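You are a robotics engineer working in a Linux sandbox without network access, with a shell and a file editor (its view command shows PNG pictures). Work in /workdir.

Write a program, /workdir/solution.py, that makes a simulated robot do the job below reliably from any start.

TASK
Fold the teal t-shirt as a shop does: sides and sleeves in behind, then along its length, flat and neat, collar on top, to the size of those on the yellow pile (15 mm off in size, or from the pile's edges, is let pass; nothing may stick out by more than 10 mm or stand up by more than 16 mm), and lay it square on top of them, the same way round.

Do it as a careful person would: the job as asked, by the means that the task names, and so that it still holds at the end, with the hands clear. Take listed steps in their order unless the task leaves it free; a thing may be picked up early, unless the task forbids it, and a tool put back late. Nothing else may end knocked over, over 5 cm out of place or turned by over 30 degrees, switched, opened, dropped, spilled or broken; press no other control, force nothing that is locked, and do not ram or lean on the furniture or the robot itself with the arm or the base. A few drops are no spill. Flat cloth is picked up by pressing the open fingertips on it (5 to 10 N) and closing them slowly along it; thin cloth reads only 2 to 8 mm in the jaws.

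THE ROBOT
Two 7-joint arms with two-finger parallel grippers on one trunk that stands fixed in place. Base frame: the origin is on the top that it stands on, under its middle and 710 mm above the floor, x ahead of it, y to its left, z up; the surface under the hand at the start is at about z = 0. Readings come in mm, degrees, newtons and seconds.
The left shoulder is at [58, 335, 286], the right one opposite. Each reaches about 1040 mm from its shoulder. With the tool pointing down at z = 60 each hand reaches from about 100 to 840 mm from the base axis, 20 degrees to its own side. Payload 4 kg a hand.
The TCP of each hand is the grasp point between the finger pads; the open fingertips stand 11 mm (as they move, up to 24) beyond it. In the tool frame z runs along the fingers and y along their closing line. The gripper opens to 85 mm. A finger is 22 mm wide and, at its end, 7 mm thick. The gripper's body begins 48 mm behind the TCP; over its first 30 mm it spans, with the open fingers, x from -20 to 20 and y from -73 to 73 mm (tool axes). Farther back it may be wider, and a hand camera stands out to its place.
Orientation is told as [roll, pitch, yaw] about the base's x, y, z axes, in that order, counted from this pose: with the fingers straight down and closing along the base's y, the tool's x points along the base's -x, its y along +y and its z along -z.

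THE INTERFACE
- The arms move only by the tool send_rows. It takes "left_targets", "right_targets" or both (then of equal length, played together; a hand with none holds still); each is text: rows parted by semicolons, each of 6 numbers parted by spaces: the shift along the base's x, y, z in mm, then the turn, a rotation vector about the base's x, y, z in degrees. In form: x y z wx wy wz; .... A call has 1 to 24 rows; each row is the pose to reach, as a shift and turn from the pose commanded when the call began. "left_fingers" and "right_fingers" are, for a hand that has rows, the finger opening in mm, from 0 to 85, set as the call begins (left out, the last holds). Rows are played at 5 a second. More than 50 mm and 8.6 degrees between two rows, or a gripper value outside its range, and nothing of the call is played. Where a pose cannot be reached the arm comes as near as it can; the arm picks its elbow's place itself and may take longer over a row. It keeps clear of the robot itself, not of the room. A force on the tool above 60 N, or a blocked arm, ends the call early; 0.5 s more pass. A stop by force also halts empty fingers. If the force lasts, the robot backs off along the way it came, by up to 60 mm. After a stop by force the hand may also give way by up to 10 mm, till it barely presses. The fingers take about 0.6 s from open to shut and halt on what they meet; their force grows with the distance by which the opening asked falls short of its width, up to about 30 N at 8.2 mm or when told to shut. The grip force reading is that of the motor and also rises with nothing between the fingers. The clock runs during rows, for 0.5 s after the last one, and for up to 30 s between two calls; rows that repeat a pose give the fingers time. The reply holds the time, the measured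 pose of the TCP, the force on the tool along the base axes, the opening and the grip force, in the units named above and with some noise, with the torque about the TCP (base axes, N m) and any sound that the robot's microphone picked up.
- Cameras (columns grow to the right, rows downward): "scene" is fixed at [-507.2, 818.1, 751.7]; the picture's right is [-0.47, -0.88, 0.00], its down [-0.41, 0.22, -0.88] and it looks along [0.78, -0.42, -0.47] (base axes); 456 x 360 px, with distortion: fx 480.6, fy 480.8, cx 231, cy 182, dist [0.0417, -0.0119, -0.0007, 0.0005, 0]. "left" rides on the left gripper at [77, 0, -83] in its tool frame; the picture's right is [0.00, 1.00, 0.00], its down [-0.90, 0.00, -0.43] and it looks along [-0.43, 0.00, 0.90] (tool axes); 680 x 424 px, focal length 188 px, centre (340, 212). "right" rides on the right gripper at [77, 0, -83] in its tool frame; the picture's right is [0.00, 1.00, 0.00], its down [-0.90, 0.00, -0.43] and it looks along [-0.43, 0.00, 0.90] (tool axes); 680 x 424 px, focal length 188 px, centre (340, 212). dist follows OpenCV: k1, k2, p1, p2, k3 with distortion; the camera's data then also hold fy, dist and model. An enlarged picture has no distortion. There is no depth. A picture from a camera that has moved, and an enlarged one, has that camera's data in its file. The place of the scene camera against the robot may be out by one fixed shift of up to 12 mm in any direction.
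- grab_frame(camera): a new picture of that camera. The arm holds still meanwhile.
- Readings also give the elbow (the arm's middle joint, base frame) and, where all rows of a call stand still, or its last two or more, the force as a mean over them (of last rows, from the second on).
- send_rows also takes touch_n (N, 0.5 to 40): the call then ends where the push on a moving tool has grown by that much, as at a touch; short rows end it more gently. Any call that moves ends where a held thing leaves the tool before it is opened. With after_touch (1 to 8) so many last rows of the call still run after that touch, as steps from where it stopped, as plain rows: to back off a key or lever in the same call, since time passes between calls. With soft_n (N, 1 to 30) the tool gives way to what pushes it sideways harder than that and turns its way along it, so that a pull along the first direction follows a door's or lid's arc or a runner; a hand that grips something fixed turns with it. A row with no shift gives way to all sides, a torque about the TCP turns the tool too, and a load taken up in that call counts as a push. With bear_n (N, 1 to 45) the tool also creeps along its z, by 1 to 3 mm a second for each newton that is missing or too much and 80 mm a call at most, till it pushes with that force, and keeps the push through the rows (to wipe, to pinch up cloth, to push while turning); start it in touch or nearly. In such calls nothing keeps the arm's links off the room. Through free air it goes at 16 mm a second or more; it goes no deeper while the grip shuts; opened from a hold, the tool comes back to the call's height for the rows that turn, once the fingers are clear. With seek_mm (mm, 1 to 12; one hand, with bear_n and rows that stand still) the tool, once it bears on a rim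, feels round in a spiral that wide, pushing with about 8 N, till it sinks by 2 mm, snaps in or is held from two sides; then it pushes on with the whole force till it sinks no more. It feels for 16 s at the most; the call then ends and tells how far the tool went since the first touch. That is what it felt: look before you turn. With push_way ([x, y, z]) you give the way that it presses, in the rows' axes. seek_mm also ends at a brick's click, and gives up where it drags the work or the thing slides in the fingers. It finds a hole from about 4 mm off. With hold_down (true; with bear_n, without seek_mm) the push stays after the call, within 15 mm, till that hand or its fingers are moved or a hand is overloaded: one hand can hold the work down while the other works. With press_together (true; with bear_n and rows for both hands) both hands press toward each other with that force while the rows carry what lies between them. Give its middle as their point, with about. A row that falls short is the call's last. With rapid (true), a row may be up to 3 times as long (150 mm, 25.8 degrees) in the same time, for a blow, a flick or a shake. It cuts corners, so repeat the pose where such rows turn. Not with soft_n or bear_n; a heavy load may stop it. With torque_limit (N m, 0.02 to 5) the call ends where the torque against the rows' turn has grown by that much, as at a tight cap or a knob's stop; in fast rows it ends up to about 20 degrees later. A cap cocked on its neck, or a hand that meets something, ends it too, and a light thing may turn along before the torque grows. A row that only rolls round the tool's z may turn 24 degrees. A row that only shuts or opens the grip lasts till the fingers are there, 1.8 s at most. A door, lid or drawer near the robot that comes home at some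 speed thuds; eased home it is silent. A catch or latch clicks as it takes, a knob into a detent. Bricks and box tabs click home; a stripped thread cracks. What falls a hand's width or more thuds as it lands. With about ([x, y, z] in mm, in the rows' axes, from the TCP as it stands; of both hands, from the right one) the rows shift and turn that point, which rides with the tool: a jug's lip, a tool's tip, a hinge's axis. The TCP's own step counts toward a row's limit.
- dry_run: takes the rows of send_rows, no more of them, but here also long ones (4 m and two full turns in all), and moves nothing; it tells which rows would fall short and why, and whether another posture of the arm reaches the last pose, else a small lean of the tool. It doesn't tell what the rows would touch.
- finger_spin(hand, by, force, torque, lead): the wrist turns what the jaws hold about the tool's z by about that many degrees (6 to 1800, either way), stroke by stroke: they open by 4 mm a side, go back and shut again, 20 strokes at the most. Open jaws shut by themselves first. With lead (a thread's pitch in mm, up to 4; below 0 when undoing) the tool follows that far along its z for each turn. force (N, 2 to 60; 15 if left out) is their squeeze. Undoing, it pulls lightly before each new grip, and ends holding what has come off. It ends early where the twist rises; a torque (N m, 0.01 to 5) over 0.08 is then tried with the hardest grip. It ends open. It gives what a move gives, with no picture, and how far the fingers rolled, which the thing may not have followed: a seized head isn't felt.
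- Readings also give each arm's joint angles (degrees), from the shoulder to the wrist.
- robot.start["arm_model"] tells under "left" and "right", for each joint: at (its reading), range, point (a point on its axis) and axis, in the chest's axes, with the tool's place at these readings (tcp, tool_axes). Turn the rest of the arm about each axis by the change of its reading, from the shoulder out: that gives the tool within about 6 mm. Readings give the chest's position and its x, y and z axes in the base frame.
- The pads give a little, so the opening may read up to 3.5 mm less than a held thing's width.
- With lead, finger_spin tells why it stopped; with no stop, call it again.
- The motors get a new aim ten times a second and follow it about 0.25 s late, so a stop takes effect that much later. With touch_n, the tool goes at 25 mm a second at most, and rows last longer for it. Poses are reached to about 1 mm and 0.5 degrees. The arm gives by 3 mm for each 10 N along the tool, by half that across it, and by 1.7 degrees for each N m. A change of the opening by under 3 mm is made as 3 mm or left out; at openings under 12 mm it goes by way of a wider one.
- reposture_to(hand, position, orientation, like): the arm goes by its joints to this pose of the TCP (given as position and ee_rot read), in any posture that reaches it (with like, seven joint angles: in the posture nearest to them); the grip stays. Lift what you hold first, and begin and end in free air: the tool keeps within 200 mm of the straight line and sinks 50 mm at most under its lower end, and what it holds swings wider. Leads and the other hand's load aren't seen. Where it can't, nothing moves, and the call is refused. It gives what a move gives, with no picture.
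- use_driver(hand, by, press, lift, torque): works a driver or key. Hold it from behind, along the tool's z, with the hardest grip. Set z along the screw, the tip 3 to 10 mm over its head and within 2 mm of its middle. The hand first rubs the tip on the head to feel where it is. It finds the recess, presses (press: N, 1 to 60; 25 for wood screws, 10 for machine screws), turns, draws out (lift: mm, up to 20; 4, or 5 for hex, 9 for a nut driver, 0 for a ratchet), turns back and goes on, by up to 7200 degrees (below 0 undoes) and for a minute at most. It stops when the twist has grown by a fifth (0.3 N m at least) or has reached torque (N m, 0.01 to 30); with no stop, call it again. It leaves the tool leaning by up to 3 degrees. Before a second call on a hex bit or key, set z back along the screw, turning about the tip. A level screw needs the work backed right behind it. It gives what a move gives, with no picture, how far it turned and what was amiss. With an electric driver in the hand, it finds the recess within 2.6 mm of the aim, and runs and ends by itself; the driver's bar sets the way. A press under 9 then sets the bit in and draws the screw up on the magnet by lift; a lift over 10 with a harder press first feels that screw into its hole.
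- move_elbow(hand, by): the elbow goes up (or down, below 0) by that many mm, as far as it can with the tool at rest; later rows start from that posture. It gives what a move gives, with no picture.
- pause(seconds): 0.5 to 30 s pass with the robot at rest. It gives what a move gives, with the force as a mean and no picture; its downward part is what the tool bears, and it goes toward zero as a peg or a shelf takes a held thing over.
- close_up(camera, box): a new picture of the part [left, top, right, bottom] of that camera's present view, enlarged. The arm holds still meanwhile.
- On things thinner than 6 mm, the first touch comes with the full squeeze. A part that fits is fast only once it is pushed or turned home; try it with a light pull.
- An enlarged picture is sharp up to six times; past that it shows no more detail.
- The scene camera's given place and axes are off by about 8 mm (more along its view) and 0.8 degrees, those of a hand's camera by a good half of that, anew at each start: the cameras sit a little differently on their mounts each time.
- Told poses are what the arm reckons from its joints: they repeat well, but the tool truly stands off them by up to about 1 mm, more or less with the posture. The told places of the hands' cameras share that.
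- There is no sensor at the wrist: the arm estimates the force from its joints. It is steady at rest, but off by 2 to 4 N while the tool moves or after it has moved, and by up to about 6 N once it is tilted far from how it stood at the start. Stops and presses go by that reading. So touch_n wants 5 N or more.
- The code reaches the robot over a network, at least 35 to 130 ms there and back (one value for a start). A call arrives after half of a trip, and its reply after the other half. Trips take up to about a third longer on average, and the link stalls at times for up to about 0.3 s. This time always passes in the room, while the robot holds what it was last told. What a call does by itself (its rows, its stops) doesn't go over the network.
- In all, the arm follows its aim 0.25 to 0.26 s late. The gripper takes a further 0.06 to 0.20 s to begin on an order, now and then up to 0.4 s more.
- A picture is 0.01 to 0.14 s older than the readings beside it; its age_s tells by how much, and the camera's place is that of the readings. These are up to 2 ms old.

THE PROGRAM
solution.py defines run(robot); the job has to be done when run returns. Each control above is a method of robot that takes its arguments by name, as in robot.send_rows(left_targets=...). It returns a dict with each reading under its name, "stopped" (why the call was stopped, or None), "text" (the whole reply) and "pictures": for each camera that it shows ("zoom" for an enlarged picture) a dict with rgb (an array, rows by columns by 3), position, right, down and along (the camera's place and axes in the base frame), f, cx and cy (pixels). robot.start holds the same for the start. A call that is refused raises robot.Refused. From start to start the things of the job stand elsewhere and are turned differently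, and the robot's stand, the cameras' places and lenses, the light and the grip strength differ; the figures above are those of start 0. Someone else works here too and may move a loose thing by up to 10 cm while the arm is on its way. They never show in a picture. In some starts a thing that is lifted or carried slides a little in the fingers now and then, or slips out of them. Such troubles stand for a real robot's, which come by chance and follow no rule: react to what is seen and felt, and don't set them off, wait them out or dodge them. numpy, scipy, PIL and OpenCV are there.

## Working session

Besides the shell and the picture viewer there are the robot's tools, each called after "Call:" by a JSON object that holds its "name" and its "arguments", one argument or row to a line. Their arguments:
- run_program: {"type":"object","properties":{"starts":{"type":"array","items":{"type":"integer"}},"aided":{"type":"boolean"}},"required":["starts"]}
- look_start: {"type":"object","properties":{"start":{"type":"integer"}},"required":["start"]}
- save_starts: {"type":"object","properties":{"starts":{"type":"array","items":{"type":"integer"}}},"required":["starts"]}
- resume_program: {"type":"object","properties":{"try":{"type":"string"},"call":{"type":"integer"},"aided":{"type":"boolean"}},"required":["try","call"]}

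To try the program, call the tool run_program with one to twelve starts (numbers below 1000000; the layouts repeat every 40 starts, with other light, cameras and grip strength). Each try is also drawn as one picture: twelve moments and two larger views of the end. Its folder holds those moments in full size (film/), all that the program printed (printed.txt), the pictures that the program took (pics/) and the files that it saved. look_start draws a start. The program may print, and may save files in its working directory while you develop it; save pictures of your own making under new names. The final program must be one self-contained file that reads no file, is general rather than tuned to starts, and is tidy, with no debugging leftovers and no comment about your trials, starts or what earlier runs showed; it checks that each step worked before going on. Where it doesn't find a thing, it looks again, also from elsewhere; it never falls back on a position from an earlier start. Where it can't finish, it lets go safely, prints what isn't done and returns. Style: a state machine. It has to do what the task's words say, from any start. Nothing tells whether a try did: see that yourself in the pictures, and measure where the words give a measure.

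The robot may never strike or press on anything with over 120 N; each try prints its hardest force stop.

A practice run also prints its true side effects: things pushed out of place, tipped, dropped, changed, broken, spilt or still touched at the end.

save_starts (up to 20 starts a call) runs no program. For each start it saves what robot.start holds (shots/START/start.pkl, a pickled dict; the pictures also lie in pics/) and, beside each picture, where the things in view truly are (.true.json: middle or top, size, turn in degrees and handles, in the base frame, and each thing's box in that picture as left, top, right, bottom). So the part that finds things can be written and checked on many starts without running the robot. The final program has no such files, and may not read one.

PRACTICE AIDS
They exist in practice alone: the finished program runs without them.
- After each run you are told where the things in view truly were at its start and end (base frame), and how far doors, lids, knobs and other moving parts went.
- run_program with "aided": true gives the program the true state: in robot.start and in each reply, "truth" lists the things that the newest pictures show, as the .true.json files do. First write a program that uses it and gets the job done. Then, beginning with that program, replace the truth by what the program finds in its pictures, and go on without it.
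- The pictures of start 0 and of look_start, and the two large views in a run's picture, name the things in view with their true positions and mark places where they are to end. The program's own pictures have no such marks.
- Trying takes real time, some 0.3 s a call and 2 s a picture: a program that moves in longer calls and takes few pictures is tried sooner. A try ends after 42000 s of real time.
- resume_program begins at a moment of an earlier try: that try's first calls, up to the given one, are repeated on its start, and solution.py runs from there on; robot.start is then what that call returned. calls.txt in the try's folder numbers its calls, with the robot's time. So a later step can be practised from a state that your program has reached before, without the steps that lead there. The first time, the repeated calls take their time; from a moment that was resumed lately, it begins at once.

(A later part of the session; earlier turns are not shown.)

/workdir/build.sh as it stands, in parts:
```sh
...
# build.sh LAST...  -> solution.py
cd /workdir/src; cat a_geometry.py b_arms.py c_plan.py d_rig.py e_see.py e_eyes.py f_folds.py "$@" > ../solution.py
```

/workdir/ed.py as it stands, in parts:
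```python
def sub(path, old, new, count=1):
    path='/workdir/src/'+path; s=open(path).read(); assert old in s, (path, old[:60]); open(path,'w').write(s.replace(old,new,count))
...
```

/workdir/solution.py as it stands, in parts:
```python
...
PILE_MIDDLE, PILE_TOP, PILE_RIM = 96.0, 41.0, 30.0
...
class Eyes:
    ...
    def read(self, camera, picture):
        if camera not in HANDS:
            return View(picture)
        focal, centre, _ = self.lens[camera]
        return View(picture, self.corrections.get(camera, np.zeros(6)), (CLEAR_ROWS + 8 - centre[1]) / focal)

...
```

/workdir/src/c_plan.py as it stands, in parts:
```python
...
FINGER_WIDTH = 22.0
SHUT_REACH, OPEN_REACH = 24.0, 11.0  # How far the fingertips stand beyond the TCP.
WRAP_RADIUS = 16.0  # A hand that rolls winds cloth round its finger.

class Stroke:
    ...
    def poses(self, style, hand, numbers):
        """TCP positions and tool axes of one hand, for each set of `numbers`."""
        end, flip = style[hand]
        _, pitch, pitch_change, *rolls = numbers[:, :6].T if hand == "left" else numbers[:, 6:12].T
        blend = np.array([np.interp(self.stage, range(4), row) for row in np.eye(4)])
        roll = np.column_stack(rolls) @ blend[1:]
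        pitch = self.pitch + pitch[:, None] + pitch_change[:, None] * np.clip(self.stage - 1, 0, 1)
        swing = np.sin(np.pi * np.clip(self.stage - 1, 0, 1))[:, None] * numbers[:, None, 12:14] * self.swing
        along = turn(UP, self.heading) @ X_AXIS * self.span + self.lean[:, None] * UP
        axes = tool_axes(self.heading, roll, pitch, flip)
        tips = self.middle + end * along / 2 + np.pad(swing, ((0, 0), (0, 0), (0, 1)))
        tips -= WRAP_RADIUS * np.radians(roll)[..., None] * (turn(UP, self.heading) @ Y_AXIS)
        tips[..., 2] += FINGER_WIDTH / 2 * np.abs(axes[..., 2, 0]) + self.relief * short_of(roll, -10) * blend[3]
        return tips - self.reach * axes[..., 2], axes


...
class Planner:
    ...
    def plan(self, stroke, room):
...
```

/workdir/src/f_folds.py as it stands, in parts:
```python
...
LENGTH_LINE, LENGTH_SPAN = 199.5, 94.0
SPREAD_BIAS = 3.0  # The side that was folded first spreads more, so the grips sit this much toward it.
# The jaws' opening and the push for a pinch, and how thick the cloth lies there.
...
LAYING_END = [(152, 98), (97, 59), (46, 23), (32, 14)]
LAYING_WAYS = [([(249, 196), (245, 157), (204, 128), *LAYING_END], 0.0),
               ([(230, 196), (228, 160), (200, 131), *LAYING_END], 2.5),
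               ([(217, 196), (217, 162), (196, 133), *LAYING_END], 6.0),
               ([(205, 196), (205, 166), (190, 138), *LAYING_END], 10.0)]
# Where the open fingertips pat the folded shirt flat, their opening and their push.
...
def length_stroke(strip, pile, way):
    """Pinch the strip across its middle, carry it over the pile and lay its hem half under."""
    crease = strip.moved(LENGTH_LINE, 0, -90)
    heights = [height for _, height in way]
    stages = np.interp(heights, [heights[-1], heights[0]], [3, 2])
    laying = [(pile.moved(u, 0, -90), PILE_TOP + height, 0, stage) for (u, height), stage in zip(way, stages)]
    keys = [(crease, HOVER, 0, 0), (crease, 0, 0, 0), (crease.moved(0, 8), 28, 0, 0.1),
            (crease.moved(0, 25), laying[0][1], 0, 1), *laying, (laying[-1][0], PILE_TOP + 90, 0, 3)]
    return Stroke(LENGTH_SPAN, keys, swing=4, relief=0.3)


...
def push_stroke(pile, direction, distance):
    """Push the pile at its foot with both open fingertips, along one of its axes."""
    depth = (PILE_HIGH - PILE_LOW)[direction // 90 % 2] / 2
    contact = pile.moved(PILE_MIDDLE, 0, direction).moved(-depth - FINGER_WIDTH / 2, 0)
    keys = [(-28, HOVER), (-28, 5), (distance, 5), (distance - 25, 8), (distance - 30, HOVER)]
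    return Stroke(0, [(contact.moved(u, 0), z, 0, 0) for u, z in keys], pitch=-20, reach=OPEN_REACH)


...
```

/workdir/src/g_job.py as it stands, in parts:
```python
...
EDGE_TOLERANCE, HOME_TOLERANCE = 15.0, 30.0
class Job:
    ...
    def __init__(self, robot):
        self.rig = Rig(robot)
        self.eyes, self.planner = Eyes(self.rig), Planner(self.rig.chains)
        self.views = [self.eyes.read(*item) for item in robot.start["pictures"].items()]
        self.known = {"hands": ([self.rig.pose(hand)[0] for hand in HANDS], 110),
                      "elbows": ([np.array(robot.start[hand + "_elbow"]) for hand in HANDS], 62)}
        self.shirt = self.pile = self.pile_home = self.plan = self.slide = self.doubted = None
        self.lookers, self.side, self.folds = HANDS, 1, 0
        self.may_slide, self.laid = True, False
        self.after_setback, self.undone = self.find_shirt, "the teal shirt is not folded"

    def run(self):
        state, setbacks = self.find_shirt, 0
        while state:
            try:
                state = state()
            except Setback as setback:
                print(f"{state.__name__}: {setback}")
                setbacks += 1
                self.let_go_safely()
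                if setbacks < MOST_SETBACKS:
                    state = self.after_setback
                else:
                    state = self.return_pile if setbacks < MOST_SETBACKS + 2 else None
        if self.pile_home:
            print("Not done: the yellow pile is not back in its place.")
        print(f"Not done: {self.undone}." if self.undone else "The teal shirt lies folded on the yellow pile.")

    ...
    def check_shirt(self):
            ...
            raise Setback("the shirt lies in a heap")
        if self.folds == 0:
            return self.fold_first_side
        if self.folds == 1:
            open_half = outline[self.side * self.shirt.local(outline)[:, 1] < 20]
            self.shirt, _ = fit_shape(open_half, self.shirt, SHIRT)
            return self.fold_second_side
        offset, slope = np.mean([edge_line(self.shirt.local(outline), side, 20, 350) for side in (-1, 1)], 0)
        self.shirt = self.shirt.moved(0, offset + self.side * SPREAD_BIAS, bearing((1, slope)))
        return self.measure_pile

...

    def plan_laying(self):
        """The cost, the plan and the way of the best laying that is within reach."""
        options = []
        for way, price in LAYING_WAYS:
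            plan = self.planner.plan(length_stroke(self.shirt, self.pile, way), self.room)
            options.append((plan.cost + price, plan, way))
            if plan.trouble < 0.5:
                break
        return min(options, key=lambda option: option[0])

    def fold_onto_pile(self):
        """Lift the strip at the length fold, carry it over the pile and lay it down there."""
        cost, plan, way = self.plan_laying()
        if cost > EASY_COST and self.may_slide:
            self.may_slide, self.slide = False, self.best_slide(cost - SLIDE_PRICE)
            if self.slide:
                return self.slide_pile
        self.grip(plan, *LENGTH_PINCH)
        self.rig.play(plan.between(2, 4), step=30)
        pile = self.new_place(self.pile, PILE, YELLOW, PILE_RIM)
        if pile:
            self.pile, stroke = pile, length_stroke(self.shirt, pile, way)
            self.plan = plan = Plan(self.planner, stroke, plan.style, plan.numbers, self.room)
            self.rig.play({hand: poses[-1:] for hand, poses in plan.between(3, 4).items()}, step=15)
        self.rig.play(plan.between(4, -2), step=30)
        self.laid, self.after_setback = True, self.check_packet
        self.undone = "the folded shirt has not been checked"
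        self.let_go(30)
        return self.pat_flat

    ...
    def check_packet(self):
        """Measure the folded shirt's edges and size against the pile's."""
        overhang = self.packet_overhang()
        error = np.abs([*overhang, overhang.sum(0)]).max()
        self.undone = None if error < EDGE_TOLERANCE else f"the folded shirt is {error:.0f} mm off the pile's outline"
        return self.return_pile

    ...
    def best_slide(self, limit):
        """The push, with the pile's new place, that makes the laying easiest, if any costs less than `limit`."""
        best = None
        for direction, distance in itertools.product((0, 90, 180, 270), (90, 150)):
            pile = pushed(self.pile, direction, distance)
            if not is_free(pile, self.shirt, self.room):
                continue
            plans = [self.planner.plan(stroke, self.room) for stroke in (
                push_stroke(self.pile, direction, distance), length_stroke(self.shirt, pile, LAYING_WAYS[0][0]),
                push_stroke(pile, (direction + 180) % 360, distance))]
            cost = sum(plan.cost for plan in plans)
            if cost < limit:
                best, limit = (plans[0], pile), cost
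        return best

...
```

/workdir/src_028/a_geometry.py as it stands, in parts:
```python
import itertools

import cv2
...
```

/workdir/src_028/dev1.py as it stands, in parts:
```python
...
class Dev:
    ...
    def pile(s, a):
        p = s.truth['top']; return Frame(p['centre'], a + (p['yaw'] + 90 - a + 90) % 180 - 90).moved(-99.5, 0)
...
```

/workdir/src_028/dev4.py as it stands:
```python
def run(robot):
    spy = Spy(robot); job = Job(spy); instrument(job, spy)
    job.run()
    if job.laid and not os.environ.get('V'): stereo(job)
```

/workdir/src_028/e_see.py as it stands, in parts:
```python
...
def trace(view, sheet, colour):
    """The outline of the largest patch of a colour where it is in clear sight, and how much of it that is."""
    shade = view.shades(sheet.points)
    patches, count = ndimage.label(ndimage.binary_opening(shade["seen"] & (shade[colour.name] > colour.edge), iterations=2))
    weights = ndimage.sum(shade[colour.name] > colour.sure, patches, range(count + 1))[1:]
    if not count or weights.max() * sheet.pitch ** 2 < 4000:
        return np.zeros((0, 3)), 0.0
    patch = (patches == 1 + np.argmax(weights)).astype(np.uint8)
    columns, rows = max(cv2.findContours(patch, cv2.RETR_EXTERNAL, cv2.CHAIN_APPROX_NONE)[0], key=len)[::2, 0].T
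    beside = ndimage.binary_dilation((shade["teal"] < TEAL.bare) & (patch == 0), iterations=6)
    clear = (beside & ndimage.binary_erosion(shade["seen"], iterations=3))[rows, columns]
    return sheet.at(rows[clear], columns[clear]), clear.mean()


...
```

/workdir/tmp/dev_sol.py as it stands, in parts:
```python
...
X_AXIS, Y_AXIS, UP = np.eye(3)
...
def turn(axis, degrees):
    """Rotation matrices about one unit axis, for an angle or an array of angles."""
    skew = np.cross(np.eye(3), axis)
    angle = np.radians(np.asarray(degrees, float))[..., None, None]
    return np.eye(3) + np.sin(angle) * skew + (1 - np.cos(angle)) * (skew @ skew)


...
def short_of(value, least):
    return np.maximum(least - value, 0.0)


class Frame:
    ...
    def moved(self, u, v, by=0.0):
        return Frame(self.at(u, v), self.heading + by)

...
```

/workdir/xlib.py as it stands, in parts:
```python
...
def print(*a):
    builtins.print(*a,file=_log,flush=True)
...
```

```bash
cd /workdir; python - <<'E'
from ed import *
sub('c_plan.py',"WRAP_RADIUS = 16.0  # A hand that rolls winds cloth round its finger.","# A hand that rolls winds cloth round its fingertip, and, once it leans over the cloth, round the whole finger.\nTIP_RADIUS, FINGER_RADIUS, LEANING_ROLL = 5.0, 16.0, -10.0")
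sub('c_plan.py','''        tips -= WRAP_RADIUS * np.radians(roll)[..., None] * (turn(UP, self.heading) @ Y_AXIS)
        tips[..., 2] += FINGER_WIDTH / 2 * np.abs(axes[..., 2, 0]) + self.relief * short_of(roll, -10) * blend[3]
''','''        leaning = short_of(roll, LEANING_ROLL)
        tips += np.radians(FINGER_RADIUS * leaning - TIP_RADIUS * roll)[..., None] * (turn(UP, self.heading) @ Y_AXIS)
        tips[..., 2] += FINGER_WIDTH / 2 * np.abs(axes[..., 2, 0]) + self.relief * leaning * blend[3]
''')
sub('f_folds.py',"SPREAD_BIAS = 3.0  # The side that was folded first spreads more, so the grips sit this much toward it.","SPREAD_BIAS = 2.5  # The side that was folded first spreads more, so the strip is laid this much away from it.")
sub('f_folds.py',"(190, 138), *LAYING_END], 10.0)","(190, 138), *LAYING_END], 16.0)")
sub('g_job.py',"offset + self.side * SPREAD_BIAS,","offset,")
sub('g_job.py','''    def plan_laying(self):''','''    def laying(self, pile, way):
        return length_stroke(self.shirt, pile.moved(0, -self.side * SPREAD_BIAS), way)

    def plan_laying(self):''')
sub('g_job.py',"self.planner.plan(length_stroke(self.shirt, self.pile, way), self.room)","self.planner.plan(self.laying(self.pile, way), self.room)")
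sub('g_job.py',"pile, length_stroke(self.shirt, pile, way)","pile, self.laying(pile, way)")
sub('g_job.py',"length_stroke(self.shirt, pile, LAYING_WAYS[0][0])","self.laying(pile, LAYING_WAYS[0][0])")
E
grep -n "length_stroke\|WRAP" src/[a-g]_*.py; grep "plan fold_onto" runs/034_start1100/log.txt | head -4; ./build.sh g_job.py devbase.py dev4.py; ./mall.sh 20 3; python msum.py 20 3
```

```text
src/f_folds.py:48:def length_stroke(strip, pile, way):
src/g_job.py:264:        return length_stroke(self.shirt, pile.moved(0, -self.side * SPREAD_BIAS), way)
plan fold_onto_pile trouble 20.6 cost 28.8 {'left': (-1, 0), 'right': (1, 0)} [2, -16, -4, 0, 23, -2, -4, 29, 5, -7, 36, -4, -6, -20]
plan fold_onto_pile trouble 10.2 cost 19.3 {'left': (-1, 0), 'right': (1, 0)} [-5, -13, -3, 2, 24, 2, -1, 34, 10, 11, 34, -11, -7, -10]
plan fold_onto_pile trouble 4.6 cost 13.8 {'left': (-1, 0), 'right': (1, 0)} [-11, -7, -2, -5, 26, 2, 24, 35, 5, 9, 35, -14, -5, -7]
plan fold_onto_pile trouble 0.0 cost 7.7 {'left': (1, 0), 'right': (-1, 0)} [-23, 30, 6, -8, 32, -16, -25, -14, 2, -3, 19, -5, -5, -17]
20 | 0.5 0.5 | 0.5 | 32.7 22.5 15.8 8.3 .. 4.4  ["Not done: the folded shirt is 22 mm off the pile's outline."] cpu 94 t 166 21 
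3 | 0.8 0.8 | 0.7 | 7.5 .. 7.5  ["Not done: the folded shirt is 23 mm off the pile's outline."] cpu 53 t 156 19 
```

Call:
{"name": "run_program", "arguments": {
  "starts": [1151,1153,1135,1126,1140,1180,1143,1132,1139,1123,1127,1149],
  "aided": true
}}

```text
start 1151: the program ran to its end; ended at 358 s after 129 calls; force stops 0; side effects: none; picture: runs/035_start1151/film.png
truly, at the start (base frame, mm): teal t-shirt middle [338.0, 252.0, 2.0], its own corners (two of the hem, then the upper outer ends) [[130.0, 399.0, 2.0], [136.0, 98.0, 2.0], [443.0, 24.0, 3.0], [434.0, 484.0, 3.0]], the middle of its top edge [518.0, 255.0, 2.0], 100% lying open; yellow shampoo bar box middle [330.0, -93.0, 15.0], turned -93.0 degrees; green curl butter jar middle [240.0, -100.0, 21.0], turned -97.0 degrees; purple scalp oil box middle [410.0, -160.0, 17.0], turned -88.0 degrees; silver edge balm tin middle [310.0, -185.0, 14.0], turned -81.0 degrees; folded yellow t-shirt middle [166.0, 595.0, 30.0], turned -61.0 degrees; pink hair mask jar middle [220.0, -185.0, 21.0], turned -86.0 degrees; folded yellow t-shirt middle [157.0, 596.0, 10.0], turned -64.0 degrees
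truly, at the end (base frame, mm): teal t-shirt middle [171.0, 587.0, 53.0], its own corners (two of the hem, then the upper outer ends) [[244.0, 669.0, 54.0], [273.0, 606.0, 55.0], [205.0, 638.0, 54.0], [219.0, 544.0, 59.0]], the middle of its top edge [256.0, 622.0, 54.0], 27% lying open; folded yellow t-shirt middle [172.0, 589.0, 30.0], turned -60.0 degrees; folded yellow t-shirt middle [165.0, 585.0, 10.0], turned -63.0 degrees
truly, parts that move: brown carton left bottom flap turns from 90 (shut) to 0 (open) degrees: 0 at the start, 0 to 0 on the way, 0 at the end; brown carton left top flap turns from 90 (shut) to 0 (open) degrees: 0 at the start, 0 to 0 on the way, 0 at the end; brown carton left wall turns from 90 (shut) to 0 (open) degrees: 2 at the start, 2 to 2 on the way, 2 at the end
The teal shirt lies folded on the yellow pile.

start 1153: the program ran to its end; ended at 347 s after 120 calls; force stops 0; side effects: none; picture: runs/035_start1153/film.png
truly, at the start (base frame, mm): teal t-shirt middle [408.0, 294.0, 2.0], its own corners (two of the hem, then the upper outer ends) [[202.0, 443.0, 2.0], [204.0, 142.0, 2.0], [511.0, 65.0, 3.0], [507.0, 525.0, 3.0]], the middle of its top edge [588.0, 295.0, 2.0], 100% lying open; yellow shampoo bar box middle [330.0, -43.0, 15.0], turned -93.0 degrees; folded yellow t-shirt middle [175.0, 650.0, 30.0], turned -67.0 degrees; green curl butter jar middle [240.0, -50.0, 21.0], turned -97.0 degrees; purple scalp oil box middle [410.0, -110.0, 17.0], turned -88.0 degrees; folded yellow t-shirt middle [167.0, 656.0, 10.0], turned -69.0 degrees; silver edge balm tin middle [310.0, -135.0, 14.0], turned -81.0 degrees; pink hair mask jar middle [220.0, -135.0, 21.0], turned -86.0 degrees
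truly, at the end (base frame, mm): teal t-shirt middle [171.0, 640.0, 52.0], its own corners (two of the hem, then the upper outer ends) [[249.0, 709.0, 55.0], [275.0, 653.0, 51.0], [212.0, 674.0, 46.0], [205.0, 593.0, 53.0]], the middle of its top edge [257.0, 677.0, 59.0], 27% lying open; folded yellow t-shirt middle [179.0, 642.0, 30.0], turned -66.0 degrees; folded yellow t-shirt middle [174.0, 640.0, 10.0], turned -69.0 degrees
truly, parts that move: window handle turns from 0 (shut) to 90 (open) degrees: 0 at the start, 0 to 0 on the way, 0 at the end
The teal shirt lies folded on the yellow pile.

start 1135: the program ran to its end; ended at 330 s after 123 calls; force stops 0; side effects: none; picture: runs/035_start1135/film.png
truly, at the start (base frame, mm): teal t-shirt middle [354.0, 191.0, 2.0], its own corners (two of the hem, then the upper outer ends) [[123.0, 298.0, 2.0], [183.0, 3.0, 3.0], [498.0, -15.0, 3.0], [407.0, 436.0, 3.0]], the middle of its top edge [530.0, 226.0, 2.0], 100% lying open; folded yellow t-shirt middle [251.0, 563.0, 30.0], turned -60.0 degrees; yellow shampoo bar box middle [330.0, -143.0, 15.0], turned -93.0 degrees; folded yellow t-shirt middle [242.0, 563.0, 10.0], turned -62.0 degrees; green curl butter jar middle [240.0, -150.0, 21.0], turned -97.0 degrees; purple scalp oil box middle [410.0, -210.0, 17.0], turned -88.0 degrees; silver edge balm tin middle [310.0, -235.0, 14.0], turned -81.0 degrees; pink hair mask jar middle [220.0, -235.0, 21.0], turned -86.0 degrees
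truly, at the end (base frame, mm): teal t-shirt middle [245.0, 555.0, 51.0], its own corners (two of the hem, then the upper outer ends) [[306.0, 633.0, 56.0], [329.0, 601.0, 52.0], [265.0, 613.0, 49.0], [300.0, 530.0, 54.0]], the middle of its top edge [318.0, 610.0, 54.0], 27% lying open; folded yellow t-shirt middle [251.0, 555.0, 30.0], turned -55.0 degrees; folded yellow t-shirt middle [243.0, 548.0, 10.0], turned -57.0 degrees
truly, parts that move: window handle turns from 0 (shut) to 90 (open) degrees: 0 at the start, 0 to 0 on the way, 0 at the end; brown carton left bottom flap turns from 90 (shut) to 0 (open) degrees: 0 at the start, 0 to 0 on the way, 0 at the end; window sash turns from 0 (shut) to 80 (open) degrees: 0 at the start, 0 to 0 on the way, 0 at the end
The teal shirt lies folded on the yellow pile.

start 1126: the program ran to its end; ended at 330 s after 121 calls; force stops 0; side effects: none; picture: runs/035_start1126/film.png
truly, at the start (base frame, mm): teal t-shirt middle [373.0, 279.0, 2.0], its own corners (two of the hem, then the upper outer ends) [[155.0, 410.0, 2.0], [183.0, 111.0, 2.0], [495.0, 59.0, 3.0], [452.0, 518.0, 3.0]], the middle of its top edge [552.0, 296.0, 2.0], 100% lying open; purple scalp oil box middle [360.0, -110.0, 17.0], turned -88.0 degrees; yellow shampoo bar box middle [280.0, -43.0, 15.0], turned -93.0 degrees; green curl butter jar middle [190.0, -50.0, 21.0], turned -97.0 degrees; silver edge balm tin middle [260.0, -135.0, 14.0], turned -81.0 degrees; folded yellow t-shirt middle [179.0, 667.0, 30.0], turned -69.0 degrees; pink hair mask jar middle [170.0, -135.0, 21.0], turned -86.0 degrees; folded yellow t-shirt middle [171.0, 673.0, 10.0], turned -72.0 degrees
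truly, at the end (base frame, mm): teal t-shirt middle [176.0, 664.0, 51.0], its own corners (two of the hem, then the upper outer ends) [[249.0, 737.0, 48.0], [267.0, 680.0, 49.0], [228.0, 711.0, 48.0], [221.0, 632.0, 54.0]], the middle of its top edge [260.0, 706.0, 50.0], 28% lying open; folded yellow t-shirt middle [183.0, 662.0, 30.0], turned -68.0 degrees; folded yellow t-shirt middle [179.0, 658.0, 10.0], turned -71.0 degrees; window handle middle [749.0, 406.0, 367.0], turned to 0.0 degrees (shut 0.0, open 90.0)
truly, parts that move: window handle turns from 0 (shut) to 90 (open) degrees: 0 at the start, 0 to 0 on the way, 0 at the end; brown carton left bottom flap turns from 90 (shut) to 0 (open) degrees: 0 at the start, 0 to 0 on the way, 0 at the end
The teal shirt lies folded on the yellow pile.

start 1140: the program ran to its end; ended at 279 s after 106 calls; force stops 0; side effects: none; picture: runs/035_start1140/film.png
truly, at the start (base frame, mm): teal t-shirt middle [262.0, -28.0, 2.0], its own corners (two of the hem, then the upper outer ends) [[20.0, -106.0, 2.0], [264.0, -282.0, 2.0], [508.0, -81.0, 3.0], [135.0, 189.0, 3.0]], the middle of its top edge [368.0, 118.0, 2.0], 100% lying open; window handle middle [489.0, 357.0, 367.0], turned to 0.0 degrees (shut 0.0, open 90.0); yellow shampoo bar box middle [476.0, -292.0, 15.0], turned -48.0 degrees; purple scalp oil box middle [580.0, -283.0, 17.0], turned -43.0 degrees; green curl butter jar middle [417.0, -361.0, 21.0], turned -52.0 degrees; silver edge balm tin middle [527.0, -371.0, 14.0], turned -36.0 degrees; pink hair mask jar middle [463.0, -435.0, 21.0], turned -41.0 degrees; window sash middle [647.0, 304.0, 680.0], turned to 0.0 degrees (shut 0.0, open 80.0)
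truly, at the end (base frame, mm): teal t-shirt middle [-63.0, 183.0, 52.0], its own corners (two of the hem, then the upper outer ends) [[-36.0, 285.0, 54.0], [19.0, 250.0, 50.0], [-26.0, 222.0, 47.0], [-4.0, 169.0, 57.0]], the middle of its top edge [-13.0, 258.0, 49.0], 27% lying open; window handle middle [489.0, 357.0, 367.0], turned to 0.0 degrees (shut 0.0, open 90.0); folded yellow t-shirt middle [-58.0, 190.0, 30.0], turned -33.0 degrees; folded yellow t-shirt middle [-68.0, 190.0, 10.0], turned -36.0 degrees
truly, parts that move: window handle turns from 0 (shut) to 90 (open) degrees: 0 at the start, 0 to 0 on the way, 0 at the end; window sash turns from 0 (shut) to 80 (open) degrees: 0 at the start, 0 to 0 on the way, 0 at the end
The teal shirt lies folded on the yellow pile.

start 1180: the program ran to its end; ended at 281 s after 111 calls; force stops 0; side effects: none; picture: runs/035_start1180/film.png
truly, at the start (base frame, mm): teal t-shirt middle [262.0, -28.0, 2.0], its own corners (two of the hem, then the upper outer ends) [[20.0, -106.0, 2.0], [264.0, -282.0, 2.0], [508.0, -81.0, 3.0], [135.0, 189.0, 3.0]], the middle of its top edge [368.0, 118.0, 2.0], 100% lying open; window handle middle [490.0, 357.0, 367.0], turned to 0.0 degrees (shut 0.0, open 90.0); yellow shampoo bar box middle [476.0, -292.0, 15.0], turned -48.0 degrees; green curl butter jar middle [417.0, -361.0, 21.0], turned -52.0 degrees; purple scalp oil box middle [580.0, -283.0, 17.0], turned -43.0 degrees; silver edge balm tin middle [527.0, -371.0, 14.0], turned -36.0 degrees; pink hair mask jar middle [463.0, -435.0, 21.0], turned -41.0 degrees; window sash middle [647.0, 304.0, 680.0], turned to 0.0 degrees (shut 0.0, open 80.0)
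truly, at the end (base frame, mm): teal t-shirt middle [-64.0, 187.0, 51.0], its own corners (two of the hem, then the upper outer ends) [[-40.0, 294.0, 50.0], [33.0, 244.0, 51.0], [-64.0, 241.0, 50.0], [-26.0, 170.0, 54.0]], the middle of its top edge [-18.0, 267.0, 56.0], 28% lying open; folded yellow t-shirt middle [-58.0, 190.0, 30.0], turned -33.0 degrees; folded yellow t-shirt middle [-68.0, 190.0, 10.0], turned -36.0 degrees
truly, parts that move: window handle turns from 0 (shut) to 90 (open) degrees: 0 at the start, 0 to 0 on the way, 0 at the end; window sash turns from 0 (shut) to 80 (open) degrees: 0 at the start, 0 to 0 on the way, 0 at the end
The teal shirt lies folded on the yellow pile.

start 1143: the program ran to its end; ended at 260 s after 104 calls; force stops 0; side effects: none; picture: runs/035_start1143/film.png
truly, at the start (base frame, mm): teal t-shirt middle [289.0, 7.0, 2.0], its own corners (two of the hem, then the upper outer ends) [[44.0, -63.0, 2.0], [282.0, -248.0, 2.0], [532.0, -54.0, 3.0], [168.0, 227.0, 3.0]], the middle of its top edge [399.0, 149.0, 2.0], 100% lying open; window handle middle [489.0, 357.0, 367.0], turned to 0.0 degrees (shut 0.0, open 90.0); yellow shampoo bar box middle [476.0, -292.0, 15.0], turned -48.0 degrees; purple scalp oil box middle [580.0, -283.0, 17.0], turned -43.0 degrees; green curl butter jar middle [417.0, -361.0, 21.0], turned -52.0 degrees; silver edge balm tin middle [527.0, -371.0, 14.0], turned -36.0 degrees; pink hair mask jar middle [463.0, -435.0, 21.0], turned -41.0 degrees; brown carton left top flap middle [696.0, -421.0, 10.0], turned to 0.0 degrees (shut 90.0, open 0.0); brown carton left wall middle [636.0, -481.0, 10.0], turned to 2.0 degrees (shut 90.0, open 0.0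); window sash middle [647.0, 304.0, 680.0], turned to 0.0 degrees (shut 0.0, open 80.0); brown carton front top flap middle [721.0, -439.0, 4.0], turned to 0.0 degrees (shut 90.0, open 0.0); brown carton left bottom flap middle [576.0, -541.0, 10.0], turned to 0.0 degrees (shut 90.0, open 0.0); brown carton middle [658.0, -502.0, 4.0], turned -45.0 degrees
truly, at the end (base frame, mm): teal t-shirt middle [-83.0, 140.0, 51.0], its own corners (two of the hem, then the upper outer ends) [[-49.0, 249.0, 55.0], [-5.0, 198.0, 48.0], [-64.0, 197.0, 46.0], [-20.0, 110.0, 56.0]], the middle of its top edge [-26.0, 212.0, 49.0], 28% lying open; folded yellow t-shirt middle [-81.0, 149.0, 30.0], turned -42.0 degrees; folded yellow t-shirt middle [-88.0, 148.0, 10.0], turned -44.0 degrees
truly, parts that move: window handle turns from 0 (shut) to 90 (open) degrees: 0 at the start, 0 to 0 on the way, 0 at the end; brown carton left top flap turns from 90 (shut) to 0 (open) degrees: 0 at the start, 0 to 0 on the way, 0 at the end; brown carton left wall turns from 90 (shut) to 0 (open) degrees: 2 at the start, 2 to 2 on the way, 2 at the end; window sash turns from 0 (shut) to 80 (open) degrees: 0 at the start, 0 to 0 on the way, 0 at the end; brown carton front top flap turns from 90 (shut) to 0 (open) degrees: 0 at the start, 0 to 0 on the way, 0 at the end; brown carton left bottom flap turns from 90 (shut) to 0 (open) degrees: 0 at the start, 0 to 0 on the way, 0 at the end
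The teal shirt lies folded on the yellow pile.

start 1132: the program ran to its end; ended at 238 s after 106 calls; force stops 0; side effects: none; picture: runs/035_start1132/film.png
truly, at the start (base frame, mm): teal t-shirt middle [240.0, -80.0, 2.0], its own corners (two of the hem, then the upper outer ends) [[376.0, 135.0, 2.0], [76.0, 114.0, 3.0], [18.0, -197.0, 3.0], [477.0, -164.0, 3.0]], the middle of its top edge [253.0, -259.0, 2.0], 100% lying open; folded yellow t-shirt middle [515.0, 86.0, 30.0], turned -165.0 degrees; folded yellow t-shirt middle [522.0, 93.0, 10.0], turned -167.0 degrees
truly, at the end (base frame, mm): teal t-shirt middle [516.0, 91.0, 52.0], its own corners (two of the hem, then the upper outer ends) [[590.0, 8.0, 49.0], [522.0, -3.0, 50.0], [563.0, 45.0, 48.0], [477.0, 42.0, 56.0]], the middle of its top edge [546.0, 5.0, 49.0], 27% lying open; folded yellow t-shirt middle [515.0, 86.0, 30.0], turned -165.0 degrees
The teal shirt lies folded on the yellow pile.

start 1139: the program ran to its end; ended at 213 s after 106 calls; force stops 0; side effects: none; picture: runs/035_start1139/film.png
truly, at the start (base frame, mm): teal t-shirt middle [497.0, 87.0, 2.0], its own corners (two of the hem, then the upper outer ends) [[375.0, -136.0, 2.0], [673.0, -97.0, 3.0], [712.0, 217.0, 3.0], [256.0, 157.0, 3.0]], the middle of its top edge [474.0, 265.0, 2.0], 100% lying open; folded yellow t-shirt middle [203.0, -124.0, 30.0], turned 15.0 degrees; folded yellow t-shirt middle [196.0, -132.0, 10.0], turned 12.0 degrees
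truly, at the end (base frame, mm): teal t-shirt middle [204.0, -132.0, 52.0], its own corners (two of the hem, then the upper outer ends) [[149.0, -44.0, 55.0], [201.0, -29.0, 51.0], [157.0, -94.0, 51.0], [261.0, -107.0, 54.0]], the middle of its top edge [180.0, -41.0, 53.0], 27% lying open; folded yellow t-shirt middle [203.0, -124.0, 30.0], turned 15.0 degrees; folded yellow t-shirt middle [196.0, -132.0, 10.0], turned 12.0 degrees
The teal shirt lies folded on the yellow pile.

start 1123: the program ran to its end; ended at 251 s after 108 calls; force stops 0; side effects: none; picture: runs/035_start1123/film.png
truly, at the start (base frame, mm): teal t-shirt middle [380.0, 290.0, 2.0], its own corners (two of the hem, then the upper outer ends) [[165.0, 426.0, 2.0], [186.0, 126.0, 3.0], [497.0, 67.0, 3.0], [465.0, 527.0, 3.0]], the middle of its top edge [560.0, 303.0, 2.0], 100% lying open; yellow shampoo bar box middle [330.0, -93.0, 15.0], turned -93.0 degrees; green curl butter jar middle [240.0, -100.0, 21.0], turned -97.0 degrees; purple scalp oil box middle [410.0, -160.0, 17.0], turned -88.0 degrees; folded yellow t-shirt middle [232.0, 642.0, 30.0], turned -88.0 degrees; silver edge balm tin middle [310.0, -185.0, 14.0], turned -81.0 degrees; folded yellow t-shirt middle [227.0, 646.0, 10.0], turned -90.0 degrees; pink hair mask jar middle [220.0, -185.0, 21.0], turned -86.0 degrees
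truly, at the end (base frame, mm): teal t-shirt middle [222.0, 642.0, 52.0], its own corners (two of the hem, then the upper outer ends) [[319.0, 675.0, 51.0], [313.0, 626.0, 54.0], [279.0, 673.0, 50.0], [248.0, 588.0, 53.0]], the middle of its top edge [316.0, 652.0, 53.0], 28% lying open; folded yellow t-shirt middle [232.0, 642.0, 30.0], turned -87.0 degrees; folded yellow t-shirt middle [227.0, 646.0, 10.0], turned -90.0 degrees
The teal shirt lies folded on the yellow pile.

start 1127: the program ran to its end; ended at 330 s after 121 calls; force stops 0; side effects: none; picture: runs/035_start1127/film.png
truly, at the start (base frame, mm): teal t-shirt middle [380.0, 340.0, 2.0], its own corners (two of the hem, then the upper outer ends) [[165.0, 476.0, 2.0], [186.0, 176.0, 3.0], [497.0, 117.0, 3.0], [465.0, 577.0, 3.0]], the middle of its top edge [560.0, 353.0, 2.0], 100% lying open; yellow shampoo bar box middle [330.0, -43.0, 15.0], turned -93.0 degrees; green curl butter jar middle [240.0, -50.0, 21.0], turned -97.0 degrees; purple scalp oil box middle [410.0, -110.0, 17.0], turned -88.0 degrees; silver edge balm tin middle [310.0, -135.0, 14.0], turned -81.0 degrees; pink hair mask jar middle [220.0, -135.0, 21.0], turned -86.0 degrees; folded yellow t-shirt middle [266.0, 667.0, 30.0], turned -88.0 degrees; folded yellow t-shirt middle [260.0, 671.0, 10.0], turned -90.0 degrees; brown carton left top flap middle [395.0, -290.0, 10.0], turned to 0.0 degrees (shut 90.0, open 0.0); brown carton left wall middle [310.0, -290.0, 10.0], turned to 2.0 degrees (shut 90.0, open 0.0); brown carton left bottom flap middle [225.0, -290.0, 10.0], turned to 0.0 degrees (shut 90.0, open 0.0)
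truly, at the end (base frame, mm): teal t-shirt middle [259.0, 661.0, 52.0], its own corners (two of the hem, then the upper outer ends) [[357.0, 707.0, 52.0], [356.0, 647.0, 51.0], [308.0, 666.0, 45.0], [276.0, 624.0, 53.0]], the middle of its top edge [349.0, 664.0, 51.0], 27% lying open; folded yellow t-shirt middle [265.0, 659.0, 30.0], turned -87.0 degrees; folded yellow t-shirt middle [261.0, 655.0, 10.0], turned -90.0 degrees
truly, parts that move: brown carton left top flap turns from 90 (shut) to 0 (open) degrees: 0 at the start, 0 to 0 on the way, 0 at the end; brown carton left wall turns from 90 (shut) to 0 (open) degrees: 2 at the start, 2 to 2 on the way, 2 at the end; brown carton left bottom flap turns from 90 (shut) to 0 (open) degrees: 0 at the start, 0 to 0 on the way, 0 at the end; window handle turns from 0 (shut) to 90 (open) degrees: 0 at the start, 0 to 0 on the way, 0 at the end
The teal shirt lies folded on the yellow pile.

start 1149: the program ran to its end; ended at 216 s after 109 calls; force stops 0; side effects: none; picture: runs/035_start1149/film.png
truly, at the start (base frame, mm): teal t-shirt middle [499.0, 87.0, 2.0], its own corners (two of the hem, then the upper outer ends) [[385.0, -141.0, 2.0], [682.0, -90.0, 2.0], [709.0, 225.0, 3.0], [255.0, 147.0, 3.0]], the middle of its top edge [469.0, 264.0, 2.0], 100% lying open; folded yellow t-shirt middle [180.0, -74.0, 30.0], turned -20.0 degrees; folded yellow t-shirt middle [174.0, -82.0, 10.0], turned -23.0 degrees
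truly, at the end (base frame, mm): teal t-shirt middle [181.0, -84.0, 51.0], its own corners (two of the hem, then the upper outer ends) [[191.0, 14.0, 56.0], [234.0, -1.0, 53.0], [168.0, -20.0, 52.0], [245.0, -88.0, 57.0]], the middle of its top edge [207.0, 6.0, 58.0], 27% lying open; folded yellow t-shirt middle [180.0, -74.0, 30.0], turned -20.0 degrees; folded yellow t-shirt middle [174.0, -82.0, 10.0], turned -23.0 degrees
The teal shirt lies folded on the yellow pile.
```

```bash
cd /workdir; cp -r src src_035; python rep2.py '035*' 2>&1 | tail -12; ./build.sh g_job.py; python an5.py '035*' | head -12 | cut -c1-48,92-
```

```text
1123 jaws 4.0/3.6 4.4/3.6 7.2/8.5 | w [154 155] 2nd 1 [-1, 3, 0, -1] | pitch 0 44 roll 3 -5 | top 70.0
1126 jaws 4.0/3.7 3.7/3.7 7.1/6.8 | w [147 154] 2nd 1 [-2, 3, 7, 3] | pitch -3 31 roll -1 8 | top 66.0
1127 jaws 4.2/4.2 3.0/3.0 6.8/6.5 | w [148 156] 2nd 1 [0, -1, -1, -1] | pitch -1 27 roll -1 -1 | top 72.0
1132 jaws 4.4/4.0 3.6/4.0 8.4/7.2 | w [147 153] 2nd 1 [0, -3, 5, 7] | pitch -16 9 roll -1 -3 | top 69.0
1135 jaws 4.4/3.7 3.7/4.1 7.5/7.1 | w [144 155] 2nd 1 [-3, 0, 3, -4] | pitch -3 23 roll -6 12 | top 70.0
1139 jaws 4.2/3.4 4.2/3.4 7.6/7.6 | w [152 152] 2nd 1 [-2, -2, 4, -3] | pitch 16 -9 roll 0 -23 | top 66.0
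1140 jaws 3.5/3.5 3.5/3.5 8.0/8.0 | w [149 157] 2nd 1 [0, 5, 0, -5] | pitch -1 24 roll 0 1 | top 70.0
1143 jaws 3.6/4.0 4.3/3.6 8.3/7.9 | w [151 154] 2nd 1 [-3, 8, 2, -2] | pitch 2 28 roll 2 -15 | top 68.0
1149 jaws 4.0/3.6 4.0/3.6 7.2/6.8 | w [152 151] 2nd 1 [1, 3, 0, -11] | pitch 15 -11 roll 1 -2 | top 65.0
1151 jaws 4.0/3.6 4.0/3.6 7.2/7.2 | w [153 153] 2nd 1 [0, 10, 8, -11] | pitch -6 22 roll -12 8 | top 70.0
1153 jaws 3.7/3.1 4.1/4.1 8.5/8.5 | w [148 151] 2nd 1 [0, 1, 4, -5] | pitch -4 29 roll -3 7 | top 67.0
1180 jaws 3.5/4.5 3.5/4.0 6.4/7.7 | w [152 160] 2nd 1 [-2, -1, 2, 1] | pitch -4 19 roll 23 0 | top 68.0
035:1123 neck   3 hem  14  -6 | hem u 186 179 ne7 | w0 p   0  44 r1  -2   2 r2   1  16 r3   3  -5 turn  -3
035:1126 neck   8 hem  29  -6 | hem u 189 184 ne3 | w0 p  -3  31 r1   3  -1 r2  -3  25 r3  -1   8 turn  15
035:1127 neck  -5 hem  29 -11 | hem u 189 187 ne3 | w0 p  -1  27 r1   2  -1 r2   1  13 r3  -1  -1 turn  -0
035:1132 neck   5 hem  38  -9 | hem u 192 185 ne4 | w0 p -16   9 r1   2   1 r2  12   0 r3  -1  -3 turn  11
035:1135 neck   4 hem  21  -5 | hem u 185 186 ne1 | w0 p  -3  23 r1   4   1 r2  -2  34 r3  -6  12 turn  19
035:1139 neck  -6 hem  19 -13 | hem u 186 189 ne9 | w0 p  -9  16 r1  -2  -5 r2   0   1 r3 -23   0 turn   7
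035:1140 neck  -3 hem  18 -21 | hem u 188 190 ne3 | w3 p  -6  19 r1   8   1 r2  15  50 r3   4 -14 turn   2
035:1143 neck  -6 hem  24 -11 | hem u 191 183 ne0 | w1 p -15  12 r1   8  11 r2  24  23 r3  -3 -38 turn  -5
035:1149 neck  -3 hem   2 -12 | hem u 184 185 ne9 | w0 p -11  15 r1   1  -2 r2   0   0 r3  -2   1 turn -31
035:1151 neck -14 hem  19 -14 | hem u 198 194 ne2 | w0 p  -6  22 r1   0  -4 r2   1  27 r3 -12   8 turn  24
035:1153 neck  -4 hem  20  -6 | hem u 188 189 ne5 | w0 p  -4  29 r1   1   0 r2   0  27 r3  -3   7 turn  21
035:1180 neck   3 hem  22 -27 | hem u 192 191 ne5 | w3 p -11  34 r1  -1  -3 r2  24  34 r3   6  -9 turn   3
```

View /workdir/tmp/m.png

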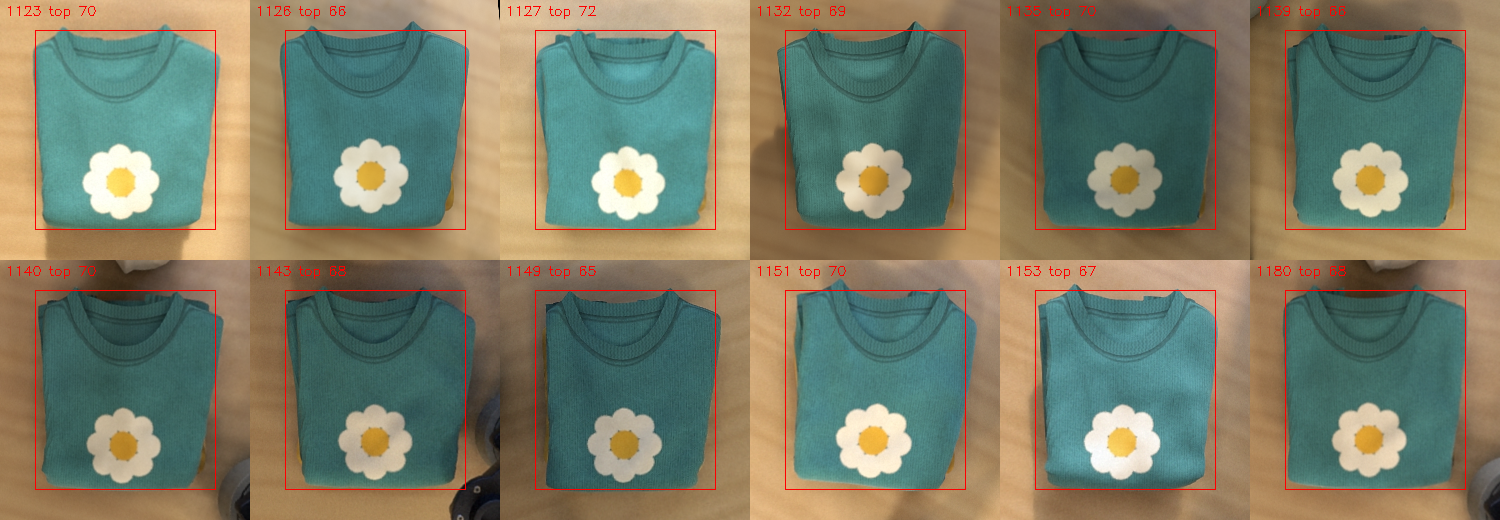

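```bash
cd /workdir; python - <<'E'
from ed import *
sub('f_folds.py',"SPREAD_BIAS = 2.5  # The side that was folded first spreads more, so the strip is laid this much away from it.\n",
"# The side that is folded first spreads more: the grips are turned, and the laying is shifted, away from it.\nSPREAD_TURN, SPREAD_SHIFT = 0.7, 1.5\n")
sub('f_folds.py','''def length_stroke(strip, pile, way):
    """Pinch the strip across its middle, carry it over the pile and lay its hem half under."""
    crease = strip.moved(LENGTH_LINE, 0, -90)
''','''def length_stroke(strip, first_side, pile, way):
    """Pinch the strip across its middle, carry it over the pile and lay its hem half under."""
    crease = strip.moved(LENGTH_LINE, 0, first_side * SPREAD_TURN - 90)
''')
sub('f_folds.py','''    laying = [(pile.moved(u, 0, -90), PILE_TOP + height, 0, stage) for (u, height), stage in zip(way, stages)]
''','''    laying = [(pile.moved(u, -first_side * SPREAD_SHIFT, -90), PILE_TOP + height, 0, stage)
              for (u, height), stage in zip(way, stages)]
''')
sub('g_job.py','''    def laying(self, pile, way):
        return length_stroke(self.shirt, pile.moved(0, -self.side * SPREAD_BIAS), way)

''','')
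sub('g_job.py',"self.laying(self.pile, way)","length_stroke(self.shirt, self.side, self.pile, way)")
sub('g_job.py',"self.laying(pile, way)","length_stroke(self.shirt, self.side, pile, way)")
sub('g_job.py','''                push_stroke(self.pile, direction, distance), self.laying(pile, LAYING_WAYS[0][0]),
''','''                push_stroke(self.pile, direction, distance),
                length_stroke(self.shirt, self.side, pile, LAYING_WAYS[0][0]),
''')
sub('a_geometry.py','import itertools\n','''"""Fold the teal t-shirt and lay it on the yellow pile.

The shirt lies face up, so each fold is made by pinching the crease with both hands, lifting it
and laying the loose part under. The two sides are folded on the table. The length fold is made
on the pile itself, and the packet is then patted flat and measured. A pile that both hands cannot
reach well is pushed nearer first, and pushed back afterwards. Lengths are in mm, angles in degrees.
"""
import itertools
''')
E
./build.sh g_job.py; awk 'length>118 {print FILENAME": "FNR": "length}' src/[a-g]_*.py; python -m pyflakes solution.py 2>&1 | head; python - <<'E'
import ast,re
s=open('/workdir/solution.py').read();t=ast.parse(s)
names=set()
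for n in ast.walk(t):
    if isinstance(n,(ast.FunctionDef,ast.ClassDef)): names.add(n.name)
for n in t.body:
    if isinstance(n,ast.Assign):
        for x in ast.walk(n.targets[0]):
            if isinstance(x,ast.Name): names.add(x.id)
for n in ast.walk(t):
    if isinstance(n,ast.Attribute) and isinstance(n.ctx,ast.Store): names.add(n.attr)
print([n for n in names if len(re.findall(r'\b%s\b'%n,s))<2]); print(len(s.split('\n')))
E
ls runs/035_start1149 | head -30 | tr '\n' ' '; ls runs/035_start1149/film runs/035_start1149/pics | tr '\n' ' '
```

```text
src/e_see.py: 116: 124
python3.13: No module named pyflakes
[]
1251
calls.txt film film.png log.txt pics printed.txt solution.py v00_measure_shirt.pkl v01_measure_shirt.pkl v02_find_pile.pkl v03_fold_first_side.pkl v04_fold_first_side.pkl v05_check_shirt.pkl v06_check_shirtz.pkl v07_fold_second_side.pkl v08_fold_second_side.pkl v09_check_shirt.pkl v10_check_shirtz.pkl v11_measure_pile.pkl v12_fold_onto_pile.pkl v13_fold_onto_pile.pkl v14_fold_onto_pile.pkl v15_fold_onto_pile.pkl v16_check_packet.pkl v17_check_packetz.pkl v18_end.pkl v19_endz.pkl v20_end.pkl v21_endz.pkl v22_end.pkl runs/035_start1149/film: 00_0s.png 01_17s.png 02_36s.png 03_57s.png 04_70s.png 05_95s.png 06_111s.png 07_126s.png 08_151s.png 09_177s.png 10_198s.png 11_216s.png  runs/035_start1149/pics: 000_left.json 000_left.png 000_right.json 000_right.png 000_scene.json 000_scene.png 003_right.json 003_right.png 006_right.json 006_right.png 010_right.json 010_right.png 018_left.json 018_left.png 019_right.json 019_right.png 034_right.json 034_right.png 035_zoom.json 035_zoom.png 041_left.json 041_left.png 042_right.json 042_right.png 057_right.json 057_right.png 058_zoom.json 058_zoom.png 062_right.json 062_right.png 067_left.json 067_left.png 068_right.json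 068_right.png 076_left.json 076_left.png 077_right.json 077_right.png 119_right.json 119_right.png 120_zoom.json 120_zoom.png 122_right.json 122_right.png 123_zoom.json 123_zoom.png 125_right.json 125_right.png 126_zoom.json 126_zoom.png 128_right.json 128_right.png 129_zoom.json 129_zoom.png 131_right.json 131_right.png 132_zoom.json 132_zoom.png 
```

```bash
cd /workdir; python - <<'E'
from ed import *
sub('e_see.py','''    patches, count = ndimage.label(ndimage.binary_opening(shade["seen"] & (shade[colour.name] > colour.edge), iterations=2))
''','''    cloth = ndimage.binary_opening(shade["seen"] & (shade[colour.name] > colour.edge), iterations=2)
    patches, count = ndimage.label(cloth)
''')
sub('g_job.py','self.after_setback, self.undone = self.find_shirt, "the teal shirt is not folded"','self.after_setback, self.outcome = self.find_shirt, "Not done: the teal shirt is not folded."')
sub('g_job.py','''        print(f"Not done: {self.undone}." if self.undone else "The teal shirt lies folded on the yellow pile.")''','''        print(self.outcome)''')
sub('g_job.py','self.undone = "the folded shirt has not been checked"','self.outcome = "Not done: the shirt is laid down, but has not been seen lying on the pile."')
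sub('g_job.py','''        self.undone = None if error < EDGE_TOLERANCE else f"the folded shirt is {error:.0f} mm off the pile's outline"
''','''        if error < EDGE_TOLERANCE:
            self.outcome = f"The teal shirt lies folded on the yellow pile, within {error:.0f} mm of its outline."
        else:
            self.outcome = f"Not done: the folded shirt is {error:.0f} mm off the pile's outline."
''')
E
./build.sh g_job.py; grep -n undone solution.py; cat runs/035_start1149/printed.txt; cat runs/035_start1149/pics/119_right.json | head -c 600; echo; sed -n '/^class Job/,/def look/p' solution.py | head -50
```

```text
The teal shirt lies folded on the yellow pile.
{"position": [181.6, -57.1, 408.2], "right": [0.9416, -0.2584, 0.2163], "down": [-0.3283, -0.8478, 0.4164], "along": [0.0758, -0.463, -0.8831], "f": 187.9, "cx": 340.0, "cy": 212.0, "age_s": 0.014}
class Job:
    """The state machine: each state is a method that returns the next one."""

    def __init__(self, robot):
        self.rig = Rig(robot)
        self.eyes, self.planner = Eyes(self.rig), Planner(self.rig.chains)
        self.views = [self.eyes.read(*item) for item in robot.start["pictures"].items()]
        self.known = {"hands": ([self.rig.pose(hand)[0] for hand in HANDS], 110),
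                      "elbows": ([np.array(robot.start[hand + "_elbow"]) for hand in HANDS], 62)}
        self.shirt = self.pile = self.pile_home = self.plan = self.slide = self.doubted = None
        self.lookers, self.side, self.folds = HANDS, 1, 0
        self.may_slide, self.laid = True, False
        self.after_setback, self.outcome = self.find_shirt, "Not done: the teal shirt is not folded."

    def run(self):
        state, setbacks = self.find_shirt, 0
        while state:
            try:
                state = state()
            except Setback as setback:
                print(f"{state.__name__}: {setback}")
                setbacks += 1
                self.let_go_safely()
                if setbacks < MOST_SETBACKS:
                    state = self.after_setback
                else:
                    state = self.return_pile if setbacks < MOST_SETBACKS + 2 else None
        if self.pile_home:
            print("Not done: the yellow pile is not back in its place.")
        print(self.outcome)

    @property
    def room(self):
        return Room(self.rig.chains, self.known.values())

    @property
    def forms(self):
        """The shirt's outline after no, one and two side folds."""
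        return [SHIRT, HALF_FOLDED[self.side], STRIP]

    # ---- finding things

    def look(self, points, hands=HANDS, unlike=(), favour=40):
```

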